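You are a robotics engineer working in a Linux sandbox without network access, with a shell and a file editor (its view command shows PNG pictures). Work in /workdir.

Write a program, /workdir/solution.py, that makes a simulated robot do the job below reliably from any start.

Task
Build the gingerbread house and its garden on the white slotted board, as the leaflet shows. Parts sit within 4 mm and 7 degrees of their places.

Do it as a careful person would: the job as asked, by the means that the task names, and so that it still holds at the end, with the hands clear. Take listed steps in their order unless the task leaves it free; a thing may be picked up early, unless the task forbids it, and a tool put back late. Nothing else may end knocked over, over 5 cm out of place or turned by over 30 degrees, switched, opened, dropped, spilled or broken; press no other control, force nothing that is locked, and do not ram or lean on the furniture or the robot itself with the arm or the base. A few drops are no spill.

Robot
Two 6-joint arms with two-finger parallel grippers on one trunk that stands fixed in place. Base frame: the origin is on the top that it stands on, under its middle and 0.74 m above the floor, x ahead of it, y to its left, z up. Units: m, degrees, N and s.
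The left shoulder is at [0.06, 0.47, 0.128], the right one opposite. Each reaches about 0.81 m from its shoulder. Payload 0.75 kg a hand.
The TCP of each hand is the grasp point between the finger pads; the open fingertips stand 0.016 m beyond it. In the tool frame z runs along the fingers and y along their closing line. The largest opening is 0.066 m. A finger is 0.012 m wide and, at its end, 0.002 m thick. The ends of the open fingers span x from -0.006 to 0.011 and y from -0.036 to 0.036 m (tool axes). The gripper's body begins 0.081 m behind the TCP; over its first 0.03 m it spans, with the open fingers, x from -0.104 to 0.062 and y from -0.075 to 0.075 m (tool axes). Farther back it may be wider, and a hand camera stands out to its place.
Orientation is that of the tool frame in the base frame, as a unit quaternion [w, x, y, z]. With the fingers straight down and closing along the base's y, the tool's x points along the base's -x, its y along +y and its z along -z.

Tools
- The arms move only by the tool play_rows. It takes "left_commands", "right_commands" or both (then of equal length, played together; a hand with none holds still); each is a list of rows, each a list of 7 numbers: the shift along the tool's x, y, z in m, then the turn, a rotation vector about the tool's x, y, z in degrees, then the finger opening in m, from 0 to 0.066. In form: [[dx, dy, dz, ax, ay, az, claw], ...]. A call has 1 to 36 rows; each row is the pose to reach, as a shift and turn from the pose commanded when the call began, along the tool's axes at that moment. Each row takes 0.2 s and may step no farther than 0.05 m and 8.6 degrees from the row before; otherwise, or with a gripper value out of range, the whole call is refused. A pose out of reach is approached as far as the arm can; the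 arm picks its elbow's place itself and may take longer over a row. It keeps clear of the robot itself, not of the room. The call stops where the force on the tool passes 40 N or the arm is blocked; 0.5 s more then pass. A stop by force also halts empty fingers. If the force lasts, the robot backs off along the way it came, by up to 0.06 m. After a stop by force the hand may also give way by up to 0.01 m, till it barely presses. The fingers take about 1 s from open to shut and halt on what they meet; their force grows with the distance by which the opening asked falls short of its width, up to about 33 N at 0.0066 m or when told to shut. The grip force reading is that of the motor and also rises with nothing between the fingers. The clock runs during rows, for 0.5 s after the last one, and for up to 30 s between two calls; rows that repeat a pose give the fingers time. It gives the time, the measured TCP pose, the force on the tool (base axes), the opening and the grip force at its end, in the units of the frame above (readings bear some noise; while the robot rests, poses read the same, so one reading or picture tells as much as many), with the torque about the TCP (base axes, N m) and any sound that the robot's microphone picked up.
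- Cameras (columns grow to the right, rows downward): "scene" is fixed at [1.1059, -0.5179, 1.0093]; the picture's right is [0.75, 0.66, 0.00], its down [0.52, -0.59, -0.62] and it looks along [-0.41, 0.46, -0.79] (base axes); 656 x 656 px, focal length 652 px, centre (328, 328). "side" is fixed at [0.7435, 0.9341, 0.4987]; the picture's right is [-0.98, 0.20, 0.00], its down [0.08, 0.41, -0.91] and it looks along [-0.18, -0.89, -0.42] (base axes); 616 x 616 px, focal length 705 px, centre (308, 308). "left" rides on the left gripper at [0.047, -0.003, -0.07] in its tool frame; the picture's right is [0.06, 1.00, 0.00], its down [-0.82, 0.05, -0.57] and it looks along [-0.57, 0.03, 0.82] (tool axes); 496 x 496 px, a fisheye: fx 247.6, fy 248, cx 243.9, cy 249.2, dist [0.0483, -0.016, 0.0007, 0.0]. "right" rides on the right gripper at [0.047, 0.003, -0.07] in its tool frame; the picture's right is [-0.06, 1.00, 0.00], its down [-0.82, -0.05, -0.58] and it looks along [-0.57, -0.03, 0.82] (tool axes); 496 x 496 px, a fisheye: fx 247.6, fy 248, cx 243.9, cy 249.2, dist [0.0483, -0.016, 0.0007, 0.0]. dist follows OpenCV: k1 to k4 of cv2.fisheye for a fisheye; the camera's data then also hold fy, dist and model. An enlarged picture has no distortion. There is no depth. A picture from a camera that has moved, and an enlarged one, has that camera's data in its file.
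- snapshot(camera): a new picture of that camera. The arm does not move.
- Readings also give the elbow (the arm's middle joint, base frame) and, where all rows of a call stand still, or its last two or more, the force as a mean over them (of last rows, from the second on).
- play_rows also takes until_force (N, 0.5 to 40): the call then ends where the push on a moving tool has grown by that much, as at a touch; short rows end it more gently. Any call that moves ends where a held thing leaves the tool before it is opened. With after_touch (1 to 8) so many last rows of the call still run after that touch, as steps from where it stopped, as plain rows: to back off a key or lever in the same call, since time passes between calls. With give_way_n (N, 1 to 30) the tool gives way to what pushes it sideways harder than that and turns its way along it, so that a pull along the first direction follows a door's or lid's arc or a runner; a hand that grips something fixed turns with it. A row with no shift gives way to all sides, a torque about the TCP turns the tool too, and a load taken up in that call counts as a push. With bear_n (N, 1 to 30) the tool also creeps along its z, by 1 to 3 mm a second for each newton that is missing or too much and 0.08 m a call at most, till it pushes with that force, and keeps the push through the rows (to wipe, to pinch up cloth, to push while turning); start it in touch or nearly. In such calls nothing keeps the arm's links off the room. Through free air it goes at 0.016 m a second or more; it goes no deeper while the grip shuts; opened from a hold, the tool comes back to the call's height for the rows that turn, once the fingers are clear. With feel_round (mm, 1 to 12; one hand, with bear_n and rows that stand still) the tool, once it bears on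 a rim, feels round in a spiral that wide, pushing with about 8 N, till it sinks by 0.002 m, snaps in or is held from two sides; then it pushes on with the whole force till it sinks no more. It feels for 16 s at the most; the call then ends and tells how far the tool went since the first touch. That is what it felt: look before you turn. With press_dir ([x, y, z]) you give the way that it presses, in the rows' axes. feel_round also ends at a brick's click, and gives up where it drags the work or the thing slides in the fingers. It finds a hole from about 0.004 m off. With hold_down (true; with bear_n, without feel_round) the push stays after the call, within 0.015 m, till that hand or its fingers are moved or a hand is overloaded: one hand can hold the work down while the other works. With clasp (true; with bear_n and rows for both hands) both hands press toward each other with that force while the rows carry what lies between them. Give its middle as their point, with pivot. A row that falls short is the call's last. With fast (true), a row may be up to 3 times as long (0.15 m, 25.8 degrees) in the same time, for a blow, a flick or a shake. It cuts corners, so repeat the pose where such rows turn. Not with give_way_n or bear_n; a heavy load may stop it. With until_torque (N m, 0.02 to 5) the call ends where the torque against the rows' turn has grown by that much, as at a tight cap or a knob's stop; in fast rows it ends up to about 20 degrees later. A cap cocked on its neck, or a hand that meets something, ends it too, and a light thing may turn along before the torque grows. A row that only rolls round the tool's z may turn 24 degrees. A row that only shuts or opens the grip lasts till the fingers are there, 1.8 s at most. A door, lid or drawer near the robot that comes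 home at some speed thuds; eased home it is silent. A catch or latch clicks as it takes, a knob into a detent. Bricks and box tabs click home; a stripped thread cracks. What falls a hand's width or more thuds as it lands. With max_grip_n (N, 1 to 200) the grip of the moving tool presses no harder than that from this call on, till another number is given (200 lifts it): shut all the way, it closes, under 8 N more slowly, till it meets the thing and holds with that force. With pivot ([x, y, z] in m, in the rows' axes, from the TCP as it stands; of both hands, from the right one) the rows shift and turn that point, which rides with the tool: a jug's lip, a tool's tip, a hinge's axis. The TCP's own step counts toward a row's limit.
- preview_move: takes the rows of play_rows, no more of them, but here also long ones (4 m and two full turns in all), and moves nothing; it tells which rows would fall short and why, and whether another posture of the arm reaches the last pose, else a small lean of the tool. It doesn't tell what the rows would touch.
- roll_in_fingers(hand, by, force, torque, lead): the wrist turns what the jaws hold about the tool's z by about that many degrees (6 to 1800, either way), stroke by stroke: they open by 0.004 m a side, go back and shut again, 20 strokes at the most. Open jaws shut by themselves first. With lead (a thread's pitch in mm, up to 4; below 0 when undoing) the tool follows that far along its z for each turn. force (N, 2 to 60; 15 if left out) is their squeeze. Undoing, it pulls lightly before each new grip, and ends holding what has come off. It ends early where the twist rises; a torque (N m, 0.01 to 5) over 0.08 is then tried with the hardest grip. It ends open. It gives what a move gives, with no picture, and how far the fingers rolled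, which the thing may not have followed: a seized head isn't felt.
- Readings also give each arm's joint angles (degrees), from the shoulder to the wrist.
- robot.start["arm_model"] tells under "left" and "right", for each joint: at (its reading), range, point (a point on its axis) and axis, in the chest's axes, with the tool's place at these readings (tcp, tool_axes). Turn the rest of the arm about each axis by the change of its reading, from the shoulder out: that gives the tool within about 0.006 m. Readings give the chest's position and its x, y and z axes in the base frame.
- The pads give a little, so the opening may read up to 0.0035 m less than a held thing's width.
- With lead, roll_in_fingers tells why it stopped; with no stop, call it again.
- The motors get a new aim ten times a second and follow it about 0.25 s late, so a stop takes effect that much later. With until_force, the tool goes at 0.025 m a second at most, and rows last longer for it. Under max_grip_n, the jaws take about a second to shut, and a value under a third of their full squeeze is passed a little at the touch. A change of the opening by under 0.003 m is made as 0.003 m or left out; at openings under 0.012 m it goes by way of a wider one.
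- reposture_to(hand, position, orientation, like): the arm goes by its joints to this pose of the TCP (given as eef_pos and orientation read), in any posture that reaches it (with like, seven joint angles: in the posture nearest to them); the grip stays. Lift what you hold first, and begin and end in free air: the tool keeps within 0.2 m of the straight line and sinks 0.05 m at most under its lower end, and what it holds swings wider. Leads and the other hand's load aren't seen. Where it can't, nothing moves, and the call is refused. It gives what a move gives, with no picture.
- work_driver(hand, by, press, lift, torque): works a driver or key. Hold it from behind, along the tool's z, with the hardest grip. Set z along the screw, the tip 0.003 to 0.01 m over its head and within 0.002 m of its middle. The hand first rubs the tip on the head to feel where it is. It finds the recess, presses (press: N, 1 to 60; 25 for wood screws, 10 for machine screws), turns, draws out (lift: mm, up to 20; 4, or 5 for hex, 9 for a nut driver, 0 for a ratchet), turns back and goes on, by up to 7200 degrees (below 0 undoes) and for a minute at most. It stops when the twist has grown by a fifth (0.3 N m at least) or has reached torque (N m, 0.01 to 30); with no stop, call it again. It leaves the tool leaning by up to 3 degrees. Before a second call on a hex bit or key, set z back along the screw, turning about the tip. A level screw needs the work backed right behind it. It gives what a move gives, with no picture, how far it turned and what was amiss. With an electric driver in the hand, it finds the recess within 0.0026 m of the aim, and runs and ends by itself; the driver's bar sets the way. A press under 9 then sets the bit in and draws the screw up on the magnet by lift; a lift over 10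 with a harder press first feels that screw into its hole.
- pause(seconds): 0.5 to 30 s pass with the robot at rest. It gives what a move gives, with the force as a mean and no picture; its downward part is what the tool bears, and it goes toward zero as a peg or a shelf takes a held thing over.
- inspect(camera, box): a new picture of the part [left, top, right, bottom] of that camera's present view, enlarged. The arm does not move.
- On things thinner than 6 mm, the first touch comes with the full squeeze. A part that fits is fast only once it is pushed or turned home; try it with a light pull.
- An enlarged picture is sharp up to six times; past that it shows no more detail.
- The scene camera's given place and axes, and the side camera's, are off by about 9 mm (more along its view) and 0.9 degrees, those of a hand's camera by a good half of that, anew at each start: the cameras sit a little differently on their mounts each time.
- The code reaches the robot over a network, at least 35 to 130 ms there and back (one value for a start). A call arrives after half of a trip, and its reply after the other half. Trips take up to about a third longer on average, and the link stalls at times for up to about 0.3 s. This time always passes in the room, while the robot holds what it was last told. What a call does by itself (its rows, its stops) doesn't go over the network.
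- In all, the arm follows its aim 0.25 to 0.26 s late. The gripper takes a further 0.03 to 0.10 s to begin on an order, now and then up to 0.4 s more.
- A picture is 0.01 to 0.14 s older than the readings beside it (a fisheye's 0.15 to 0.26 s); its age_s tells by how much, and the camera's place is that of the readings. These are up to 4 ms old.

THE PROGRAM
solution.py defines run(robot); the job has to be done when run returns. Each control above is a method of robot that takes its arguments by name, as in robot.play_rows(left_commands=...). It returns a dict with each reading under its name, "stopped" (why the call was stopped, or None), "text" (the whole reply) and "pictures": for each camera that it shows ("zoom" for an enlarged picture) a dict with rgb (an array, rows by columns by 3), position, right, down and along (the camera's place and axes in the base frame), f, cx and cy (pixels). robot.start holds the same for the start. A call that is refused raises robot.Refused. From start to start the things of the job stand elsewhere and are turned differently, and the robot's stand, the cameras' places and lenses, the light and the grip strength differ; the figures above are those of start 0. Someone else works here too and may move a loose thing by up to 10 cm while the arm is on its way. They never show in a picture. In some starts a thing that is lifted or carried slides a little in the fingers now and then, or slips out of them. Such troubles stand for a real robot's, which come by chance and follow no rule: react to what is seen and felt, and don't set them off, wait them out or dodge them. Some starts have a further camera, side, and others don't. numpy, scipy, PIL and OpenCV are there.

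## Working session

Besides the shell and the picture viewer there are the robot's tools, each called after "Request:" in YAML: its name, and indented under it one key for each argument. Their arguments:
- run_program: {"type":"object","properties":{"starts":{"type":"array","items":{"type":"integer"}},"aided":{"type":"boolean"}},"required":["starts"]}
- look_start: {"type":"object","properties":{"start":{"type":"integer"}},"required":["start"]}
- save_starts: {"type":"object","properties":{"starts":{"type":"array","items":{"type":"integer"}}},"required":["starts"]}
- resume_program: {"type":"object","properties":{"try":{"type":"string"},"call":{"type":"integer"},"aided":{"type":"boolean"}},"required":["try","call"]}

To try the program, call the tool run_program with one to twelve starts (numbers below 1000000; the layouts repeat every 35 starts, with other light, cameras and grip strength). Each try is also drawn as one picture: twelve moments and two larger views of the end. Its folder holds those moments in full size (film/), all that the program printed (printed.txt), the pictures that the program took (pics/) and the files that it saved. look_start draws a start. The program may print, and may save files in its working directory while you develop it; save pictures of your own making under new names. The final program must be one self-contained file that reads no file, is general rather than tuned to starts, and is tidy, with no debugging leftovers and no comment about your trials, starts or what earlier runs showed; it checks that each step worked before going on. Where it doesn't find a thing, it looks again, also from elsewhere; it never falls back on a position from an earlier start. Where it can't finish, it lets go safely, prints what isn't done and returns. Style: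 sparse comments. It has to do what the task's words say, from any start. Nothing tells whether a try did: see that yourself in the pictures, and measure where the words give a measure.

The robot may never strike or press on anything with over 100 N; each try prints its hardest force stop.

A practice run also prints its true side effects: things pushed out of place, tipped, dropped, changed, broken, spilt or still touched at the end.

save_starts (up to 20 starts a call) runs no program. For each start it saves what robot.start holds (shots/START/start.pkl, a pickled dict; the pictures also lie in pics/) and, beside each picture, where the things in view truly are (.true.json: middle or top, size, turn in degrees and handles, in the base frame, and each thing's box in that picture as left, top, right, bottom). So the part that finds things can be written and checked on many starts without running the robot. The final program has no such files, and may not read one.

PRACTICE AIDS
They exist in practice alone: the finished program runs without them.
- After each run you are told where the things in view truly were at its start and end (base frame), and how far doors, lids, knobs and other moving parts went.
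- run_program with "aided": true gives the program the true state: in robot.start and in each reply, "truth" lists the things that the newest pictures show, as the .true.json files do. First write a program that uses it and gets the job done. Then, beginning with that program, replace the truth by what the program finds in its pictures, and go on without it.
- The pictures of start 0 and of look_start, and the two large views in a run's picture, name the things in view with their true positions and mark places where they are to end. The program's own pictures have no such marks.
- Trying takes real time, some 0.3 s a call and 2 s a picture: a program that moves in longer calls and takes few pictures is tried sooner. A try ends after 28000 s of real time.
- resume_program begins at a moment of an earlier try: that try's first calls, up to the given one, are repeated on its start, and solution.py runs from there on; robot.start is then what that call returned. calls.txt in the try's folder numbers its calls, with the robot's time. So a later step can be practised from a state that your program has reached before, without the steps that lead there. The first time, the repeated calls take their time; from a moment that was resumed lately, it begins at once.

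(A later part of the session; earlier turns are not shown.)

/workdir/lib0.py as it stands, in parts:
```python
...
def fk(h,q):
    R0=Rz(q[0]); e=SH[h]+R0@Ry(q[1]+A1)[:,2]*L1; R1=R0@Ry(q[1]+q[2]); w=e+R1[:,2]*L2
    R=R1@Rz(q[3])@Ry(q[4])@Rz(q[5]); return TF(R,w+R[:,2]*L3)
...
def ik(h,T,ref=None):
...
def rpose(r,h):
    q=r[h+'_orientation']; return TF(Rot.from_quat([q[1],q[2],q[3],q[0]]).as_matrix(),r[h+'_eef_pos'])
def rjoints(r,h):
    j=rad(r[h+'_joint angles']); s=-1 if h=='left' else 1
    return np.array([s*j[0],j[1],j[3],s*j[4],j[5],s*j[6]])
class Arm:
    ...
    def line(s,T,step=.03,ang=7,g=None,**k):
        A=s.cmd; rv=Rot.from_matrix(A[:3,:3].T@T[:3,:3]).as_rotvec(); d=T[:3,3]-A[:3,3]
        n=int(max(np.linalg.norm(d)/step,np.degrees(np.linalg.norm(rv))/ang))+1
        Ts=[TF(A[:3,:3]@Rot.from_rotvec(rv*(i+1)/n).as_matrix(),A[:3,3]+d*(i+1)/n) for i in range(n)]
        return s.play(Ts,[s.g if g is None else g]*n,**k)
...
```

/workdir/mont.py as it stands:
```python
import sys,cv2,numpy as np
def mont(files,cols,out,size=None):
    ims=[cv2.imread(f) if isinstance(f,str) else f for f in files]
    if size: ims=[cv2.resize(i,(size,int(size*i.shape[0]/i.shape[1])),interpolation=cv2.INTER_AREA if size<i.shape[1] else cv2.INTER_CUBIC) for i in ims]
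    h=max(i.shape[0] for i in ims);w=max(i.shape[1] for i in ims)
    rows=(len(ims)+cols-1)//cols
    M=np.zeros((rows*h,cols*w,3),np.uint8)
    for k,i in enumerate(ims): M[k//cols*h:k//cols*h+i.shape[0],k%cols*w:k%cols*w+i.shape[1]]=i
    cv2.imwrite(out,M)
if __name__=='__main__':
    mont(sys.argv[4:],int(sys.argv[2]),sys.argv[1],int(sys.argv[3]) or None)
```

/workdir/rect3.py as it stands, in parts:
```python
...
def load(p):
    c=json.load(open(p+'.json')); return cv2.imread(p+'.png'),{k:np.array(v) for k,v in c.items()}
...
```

```bash
cd /workdir && python3 - <<'E'
from lib0 import *
d=pickle.load(open('fric.pkl','rb'))
for i,(q,r) in enumerate(d[:43]):
    T=rpose(r,'right'); qi=ik('right',T,q)
    print(i,np.degrees(q-d[42][0])[0].round(2),np.degrees(rjoints(r,'right')-q),np.degrees(qi-q),(T[:3,3]-fk('right',q)[:3,3])*1e3,r['right_wrist_force'])
print(d[0][1]['text'])
print(d[0][1].keys())
print(pickle.load(open('shots/0/start.pkl','rb'))['arm_model'])
E
```

```text
0 0.25 [ 0.5   0.58  0.07 -1.35 -0.1   0.4 ] [ 0.46  0.51  0.14 -1.26 -0.08  0.43] [ 0.25 -1.04 -5.47] [2.7, 0.1, -0.2]
1 0.5 [ 0.25  0.33  0.32 -1.2  -0.35  0.15] [ 0.2   0.22  0.44 -1.15 -0.27  0.12] [ 0.11 -2.57 -5.14] [2.3, 0.2, 0.5]
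2 0.75 [ 0.5   0.08  0.57 -1.45 -0.3   0.4 ] [ 0.51 -0.03  0.65 -1.51 -0.3   0.49] [-1.51 -2.2  -5.01] [-2.8, -2.0, -1.7]
3 1.0 [ 0.25 -0.07  0.62 -1.2  -0.05  0.35] [ 0.27 -0.2   0.73 -1.21 -0.06  0.37] [-2.41 -3.03 -4.09] [-6.5, -2.8, -2.8]
4 1.25 [ 0.4  -0.32  0.77 -1.45 -0.3   0.4 ] [ 0.36 -0.38  0.89 -1.44 -0.26  0.46] [-2.6  -3.35 -4.06] [-6.5, -2.8, -2.8]
5 1.5 [ 0.25 -0.17  0.62 -1.2  -0.15  0.35] [ 0.28 -0.2   0.69 -1.14 -0.14  0.47] [-2.07 -2.67 -3.84] [-6.5, -2.1, -3.6]
6 1.75 [ 0.2  -0.32  0.67 -1.35 -0.1   0.2 ] [ 0.22 -0.39  0.85 -1.31 -0.08  0.3 ] [-2.73 -3.89 -3.62] [-5.7, -2.6, -3.1]
7 2.0 [ 0.35 -0.37  0.82 -1.5  -0.35  0.35] [ 0.33 -0.42  0.97 -1.43 -0.33  0.38] [-2.58 -3.5  -4.2 ] [-5.4, -2.5, -1.9]
8 2.25 [ 0.1  -0.22  0.77 -1.25 -0.2   0.2 ] [ 0.07 -0.28  0.92 -1.11 -0.26  0.18] [-1.9  -4.01 -4.49] [-6.0, -4.0, -3.1]
9 2.5 [ 0.25 -0.17  0.72 -1.5  -0.15  0.05] [ 0.25 -0.27  0.86 -1.44 -0.21  0.1 ] [-2.12 -3.91 -4.67] [-5.4, -1.8, -3.0]
10 2.25 [ 0.5   0.18  0.27 -1.25  0.4   0.3 ] [ 0.43  0.06  0.42 -1.14  0.36  0.19] [-2.9  -1.81 -4.09] [-5.8, -2.6, -1.5]
11 2.0 [ 0.75  0.43  0.02 -1.    0.25  0.55] [ 0.71  0.23  0.21 -0.92  0.19  0.65] [-2.48  1.   -3.8 ] [-1.2, 0.3, -0.1]
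12 1.75 [ 0.8   0.68 -0.23 -1.05  0.1   0.6 ] [ 0.79  0.6  -0.17 -0.97  0.11  0.62] [-0.53  2.01 -4.22] [3.9, 2.5, 1.1]
13 1.5 [ 0.65  0.93 -0.38 -0.9   0.05  0.75] [ 0.6   0.8  -0.27 -0.8   0.06  0.7 ] [ 0.73  1.73 -4.74] [6.6, 1.9, 2.8]
14 1.25 [ 0.7   1.18 -0.43 -0.85  0.1   0.5 ] [ 0.74  1.02 -0.29 -0.84  0.03  0.54] [ 0.8   2.55 -6.16] [6.4, 3.1, 2.6]
15 1.0 [ 0.65  0.93 -0.18 -0.9  -0.05  0.45] [ 0.71  0.96 -0.16 -0.92  0.    0.49] [ 0.59  1.97 -6.49] [7.3, 2.0, 1.9]
16 0.75 [ 0.7   0.98 -0.23 -0.95 -0.1   0.6 ] [ 0.75  0.98 -0.18 -0.96 -0.11  0.58] [ 0.99  2.2  -6.51] [7.1, 3.0, 1.2]
17 0.5 [ 0.85  1.13 -0.48 -1.1   0.15  0.65] [ 0.87  0.99 -0.29 -1.1   0.06  0.76] [ 0.61  2.43 -6.14] [6.5, 1.9, 2.8]
18 0.25 [ 0.8   0.68 -0.03 -0.95 -0.3   0.8 ] [ 0.79  0.65  0.12 -0.86 -0.37  0.88] [ 0.15  2.46 -5.77] [7.1, 3.4, 2.5]
19 0.0 [ 0.75  0.93 -0.18 -0.9  -0.15  0.75] [ 0.74  0.85 -0.04 -0.89 -0.22  0.76] [ 0.7  2.2 -6.3] [6.9, 2.7, 2.3]
20 -0.25 [ 0.8   1.08 -0.23 -0.95 -0.    0.8 ] [ 0.7   0.98 -0.22 -0.82  0.05  0.76] [ 0.67  2.24 -6.13] [7.1, 3.2, 2.1]
21 -0.5 [ 0.65  1.03 -0.38 -0.9   0.25  0.75] [ 0.69  0.94 -0.33 -0.9   0.2   0.8 ] [ 0.65  1.88 -5.37] [7.3, 2.6, 2.1]
22 -0.75 [ 0.7   0.88 -0.13 -0.75 -0.1   0.5 ] [ 0.64  0.78  0.02 -0.68 -0.18  0.54] [ 0.45  2.13 -5.9 ] [6.5, 1.5, 1.9]
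23 -1.0 [ 0.75  1.03 -0.38 -0.8   0.15  0.65] [ 0.76  0.95 -0.26 -0.79  0.16  0.65] [ 0.36  2.58 -5.64] [6.4, 2.0, 0.7]
24 -1.25 [ 0.6   1.08 -0.43 -0.95  0.4   0.5 ] [ 0.66  1.   -0.39 -0.91  0.35  0.61] [ 0.59  1.63 -5.38] [7.3, 3.2, 1.8]
25 -1.5 [ 0.75  0.73 -0.08 -0.8  -0.15  0.35] [ 0.76  0.61  0.13 -0.75 -0.34  0.48] [ 0.13  2.59 -5.32] [6.4, 2.7, 1.8]
26 -1.75 [ 0.7   0.88 -0.13 -0.75 -0.2   0.6 ] [ 0.7   0.79  0.01 -0.77 -0.25  0.51] [ 0.69  2.24 -5.87] [6.8, 2.6, 2.1]
27 -2.0 [ 0.65  0.93 -0.08 -0.7  -0.05  0.45] [ 0.62  0.72  0.1  -0.64 -0.14  0.5 ] [ 0.07  2.   -5.81] [7.1, 1.8, 1.8]
28 -2.25 [ 0.5   1.08 -0.33 -0.65  0.2   0.4 ] [ 0.48  0.97 -0.18 -0.54  0.12  0.4 ] [ 0.86  1.66 -5.86] [5.7, 3.2, 1.9]
29 -2.5 [ 0.55  1.13 -0.48 -0.7   0.45  0.45] [ 0.52  1.1  -0.42 -0.56  0.38  0.32] [ 0.97  1.92 -5.41] [6.3, 1.8, 1.9]
30 -2.25 [ 0.3   0.88 -0.23 -1.05 -0.    0.2 ] [ 0.36  0.76 -0.17 -1.11  0.01  0.2 ] [ 1.66 -0.94 -5.06] [5.9, 1.7, 2.6]
31 -2.0 [ 0.15  0.53  0.02 -1.   -0.25 -0.05] [ 0.13  0.45  0.17 -0.94 -0.3  -0.02] [ 1.47 -2.   -4.71] [4.4, 1.9, 0.5]
32 -1.75 [ 0.1   0.28  0.27 -1.05 -0.2  -0.1 ] [ 0.07  0.2   0.43 -1.04 -0.24 -0.06] [ 0.19 -3.06 -4.67] [-1.4, -1.1, -2.7]
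33 -1.5 [ 0.05  0.03  0.52 -1.3  -0.25 -0.05] [ 0.09  0.01  0.54 -1.26 -0.18  0.02] [-0.57 -3.81 -4.32] [-1.7, -1.1, -2.0]
34 -1.25 [ 0.2  -0.22  0.77 -1.45 -0.4   0.1 ] [ 0.18 -0.25  0.89 -1.34 -0.49  0.06] [-1.31 -3.77 -4.58] [-4.1, -2.3, -2.5]
35 -1.0 [ 0.15 -0.17  0.82 -1.2  -0.25  0.15] [ 0.08 -0.3   0.97 -1.03 -0.23  0.03] [-2.54 -3.72 -4.54] [-5.9, -2.5, -3.9]
36 -0.75 [ 0.2  -0.32  0.97 -1.35 -0.3   0.2 ] [ 0.16 -0.38  1.1  -1.25 -0.31  0.21] [-2.85 -4.07 -4.9 ] [-5.7, -2.8, -3.5]
37 -0.5 [ 0.35 -0.17  0.72 -1.3  -0.25  0.35] [ 0.31 -0.27  0.89 -1.29 -0.3   0.31] [-2.35 -3.02 -4.47] [-4.8, -2.0, -2.6]
38 -0.25 [ 0.2  -0.12  0.77 -1.25 -0.3   0.2 ] [ 0.16 -0.24  0.84 -1.15 -0.35  0.22] [-1.63 -3.36 -4.23] [-6.0, -1.8, -2.9]
39 0.0 [ 0.25 -0.27  0.72 -1.4  -0.35  0.25] [ 0.21 -0.3   0.82 -1.35 -0.29  0.24] [-1.8 -3.8 -4. ] [-6.4, -1.7, -3.3]
40 0.0 [ 0.35  0.43  0.22 -1.1  -0.25  0.15] [ 0.37  0.31  0.44 -1.04 -0.38  0.23] [ 0.  -1.1 -5.5] [1.0, 0.6, -0.3]
41 0.0 [ 0.55  0.23  0.42 -1.   -0.15  0.45] [ 0.51  0.18  0.51 -0.91 -0.16  0.4 ] [-1.7 -0.2 -5. ] [-2.1, -0.6, -1.8]
42 0.0 [ 0.65  0.43  0.12 -1.2  -0.25  0.75] [ 0.6   0.36  0.21 -1.13 -0.21  0.69] [-0.3  0.1 -4.7] [2.9, 2.0, 0.6]
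t: 24.1
left_eef_pos: [0.3505, 0.2275, 0.2145]
left_orientation: [-0.011, 0.001, 1.0, 0.008]
left_wrist_force: [-0.8, 0.5, 0.9]
left_moment: [0.02, -0.01, -0.02]
left_grip_width: 0.066
left_grasp_force: 0.1
left_joint angles: [39.8, 4.7, 0.0, 86.8, 0.1, 90.0, 39.7]
left_elbow: [0.124, 0.4161, 0.4217]
right_eef_pos: [0.3997, -0.2986, 0.2145]
right_orientation: [-0.111, 0.698, -0.697, -0.12]
right_wrist_force: [2.7, 0.1, -0.2]
right_moment: [-0.07, -0.11, 0.03]
right_grip_width: 0.0075
right_grasp_force: 0.1
right_joint angles: [17.4, 0.0, 0.0, 94.7, 18.3, 80.7, -75.0]
right_elbow: [0.117, -0.452, 0.4281]
right joints allow a turn about the tool's z of: [250.0, -100.0]
chest position: [0.0001, -0.0001, 0.128]
chest axes: [[1.0, 0.0, 0.0], [0.0, 1.0, 0.0], [0.0, 0.0, 1.0]]
dict_keys(['stopped', 'text', 't', 'left_eef_pos', 'left_orientation', 'left_wrist_force', 'left_moment', 'left_grip_width', 'left_grasp_force', 'left_joint angles', 'left_elbow', 'right_eef_pos', 'right_orientation', 'right_wrist_force', 'right_moment', 'right_grip_width', 'right_grasp_force', 'right_joint angles', 'right_elbow', "right joints allow a turn about the tool's z of", 'chest position', 'chest axes', 'truth', 'pictures'])
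{'left': {'at': [39.85, 4.6, 0.0, 86.96, 0.05, 89.77, 39.67], 'range': [[-175.0, 175.0], [-104.0, 70.0], [0.0, 0.0], [2.0, 178.0], [-175.0, 175.0], [-105.0, 126.0], [-175.0, 175.0]], 'point': [[0.06, 0.47, -0.048], [0.06, 0.47, 0.0], [0.06, 0.47, 0.0], [0.1241, 0.4165, 0.2943], [0.2776, 0.2884, 0.2888], [0.3543, 0.2244, 0.2861], [0.3524, 0.2259, 0.1814]], 'axis': [[0.0, 0.0, -1.0], [0.6407, 0.7678, 0.0], [0.0, 0.0, 0.0], [0.6407, 0.7678, 0.0], [-0.7675, 0.6405, 0.0272], [0.6407, 0.7678, -0.001], [0.0184, -0.0141, 0.9997]], 'slides': [False, False, False, False, False, False, False], 'tcp': [0.3507, 0.2272, 0.0864], 'tool_axes': [[-0.9998, 0.0021, 0.0176], [0.0023, 0.9999, 0.0141], [-0.0176, 0.0141, -0.9997]]}, 'right': {'at': [-31.64, 2.18, 0.0, 82.48, -0.11, 96.94, -31.33], 'range': [[-175.0, 175.0], [-104.0, 70.0], [0.0, 0.0], [2.0, 178.0], [-175.0, 175.0], [-105.0, 126.0], [-175.0, 175.0]], 'point': [[0.06, -0.47, -0.048], [0.06, -0.47, 0.0], [0.06, -0.47, 0.0], [0.1204, -0.5072, 0.2976], [0.2899, -0.6116, 0.3162], [0.3747, -0.6639, 0.3255], [0.3721, -0.6625, 0.2208]], 'axis': [[0.0, 0.0, 1.0], [0.5245, 0.8514, 0.0], [0.0, 0.0, 0.0], [0.5245, 0.8514, 0.0], [0.8477, -0.5222, 0.0931], [0.5247, 0.8513, -0.0019], [-0.0248, 0.013, -0.9996]], 'slides': [False, False, False, False, False, False, False], 'tcp': [0.3698, -0.6613, 0.1258], 'tool_axes': [[-0.9997, 0.0062, 0.024], [0.0065, 0.9999, 0.0129], [-0.024, 0.013, -0.9996]]}}
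```

```bash
cd /workdir && python3 mont.py v/a.png 4 480 geo1/025_zoom.png geo3/003_zoom.png geo2/010_zoom.png geo2/027_zoom.png geo2/045_zoom.png geo2/062_zoom.png geo3/001_zoom.png geo3/007_zoom.png geo3/005_zoom.png geo3/011_zoom.png geo3/015_zoom.png geo3/022_zoom.png
```

```text
(no output)
```

View /workdir/v/a.png

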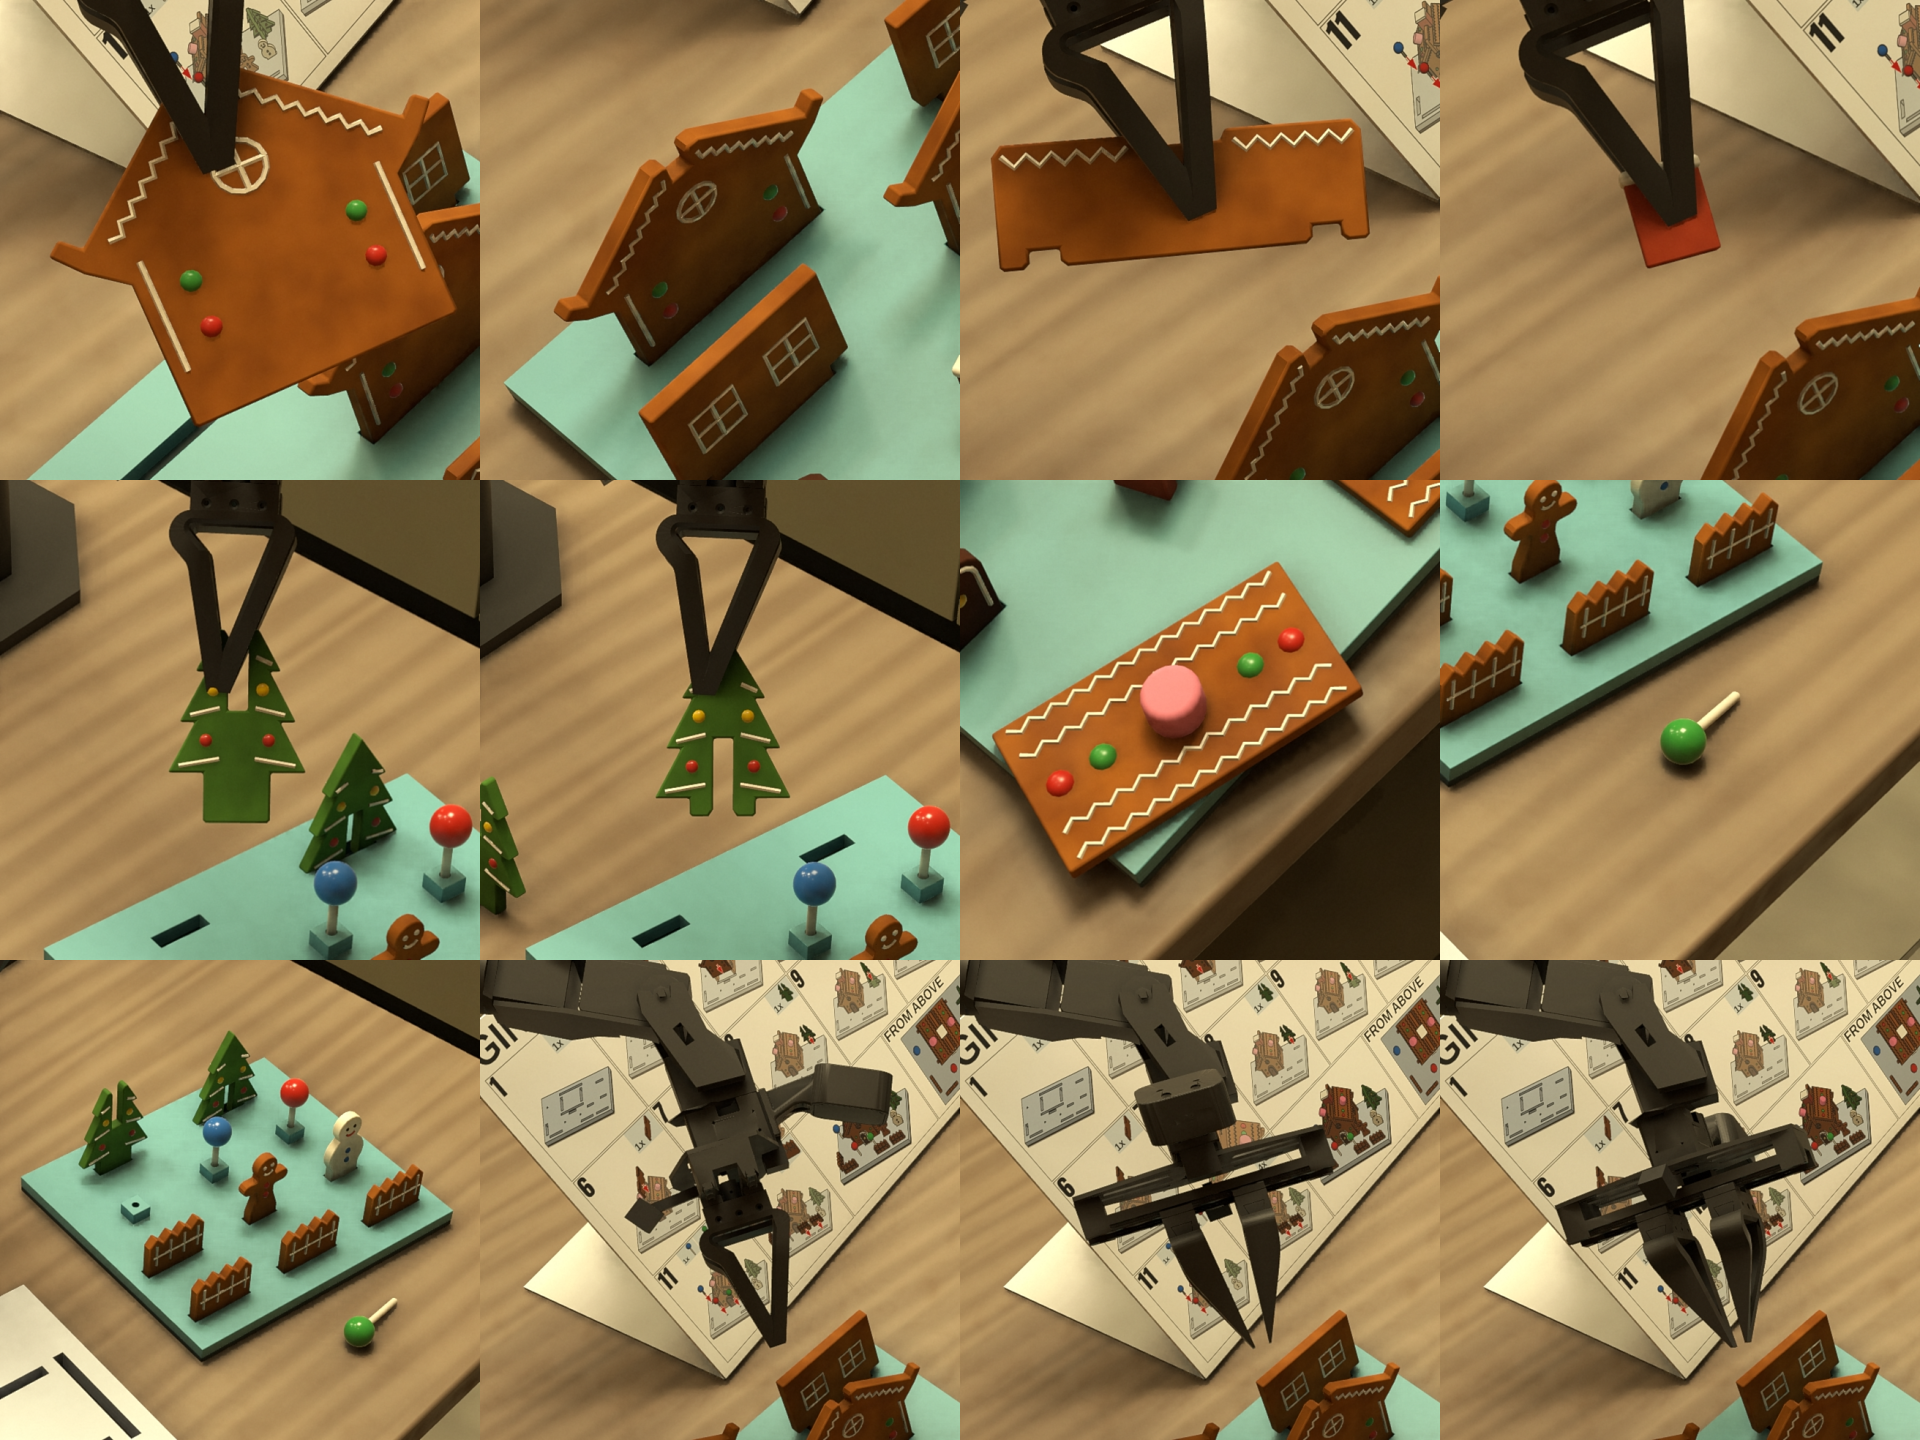

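```bash
cd /workdir && mkdir -p src && python3 - <<'E'
import cv2,numpy as np
import pickle
ims=[]
def chroma(rgb):
    f=np.log(cv2.GaussianBlur(rgb.astype(np.float32),(0,0),.7)+6)
    return f[...,0]-f[...,1],f[...,2]-f[...,1],f.mean(2)
def plot(rgb):
    a,b,l=chroma(rgb); im=np.full((480,480,3),255,np.uint8)
    for v in np.arange(-1.5,2,.5):
        x=int((v+1)*160); cv2.line(im,(x,0),(x,479),(200,200,200)); y=int((1-v)*160); cv2.line(im,(0,y),(479,y),(200,200,200))
    x=np.clip(((a+1)*160).astype(int),0,479);y=np.clip(((1-b)*160).astype(int),0,479); o=np.argsort(l.ravel())
    im[y.ravel()[o],x.ravel()[o]]=rgb.reshape(-1,3)[o][:,::-1]
    return im
for f in ['geo3/004_zoom.png','geo3/005_zoom.png','geo1/006_right.png','geo2/060_left.png']:
    rgb=cv2.imread(f)[...,::-1]; ims+=[cv2.resize(rgb[...,::-1],(480,480)),plot(rgb)]
for s,c in ((13,'scene'),(15,'scene'),(13,'left'),(15,'right')):
    rgb=cv2.imread(f'shots/{s}/pics/000_{c}.png')[...,::-1]; ims+=[cv2.resize(rgb[...,::-1],(480,480)),plot(rgb)]
from mont import mont
mont(ims,4,'v/a.png',420)
E
```

```text
(no output)
```

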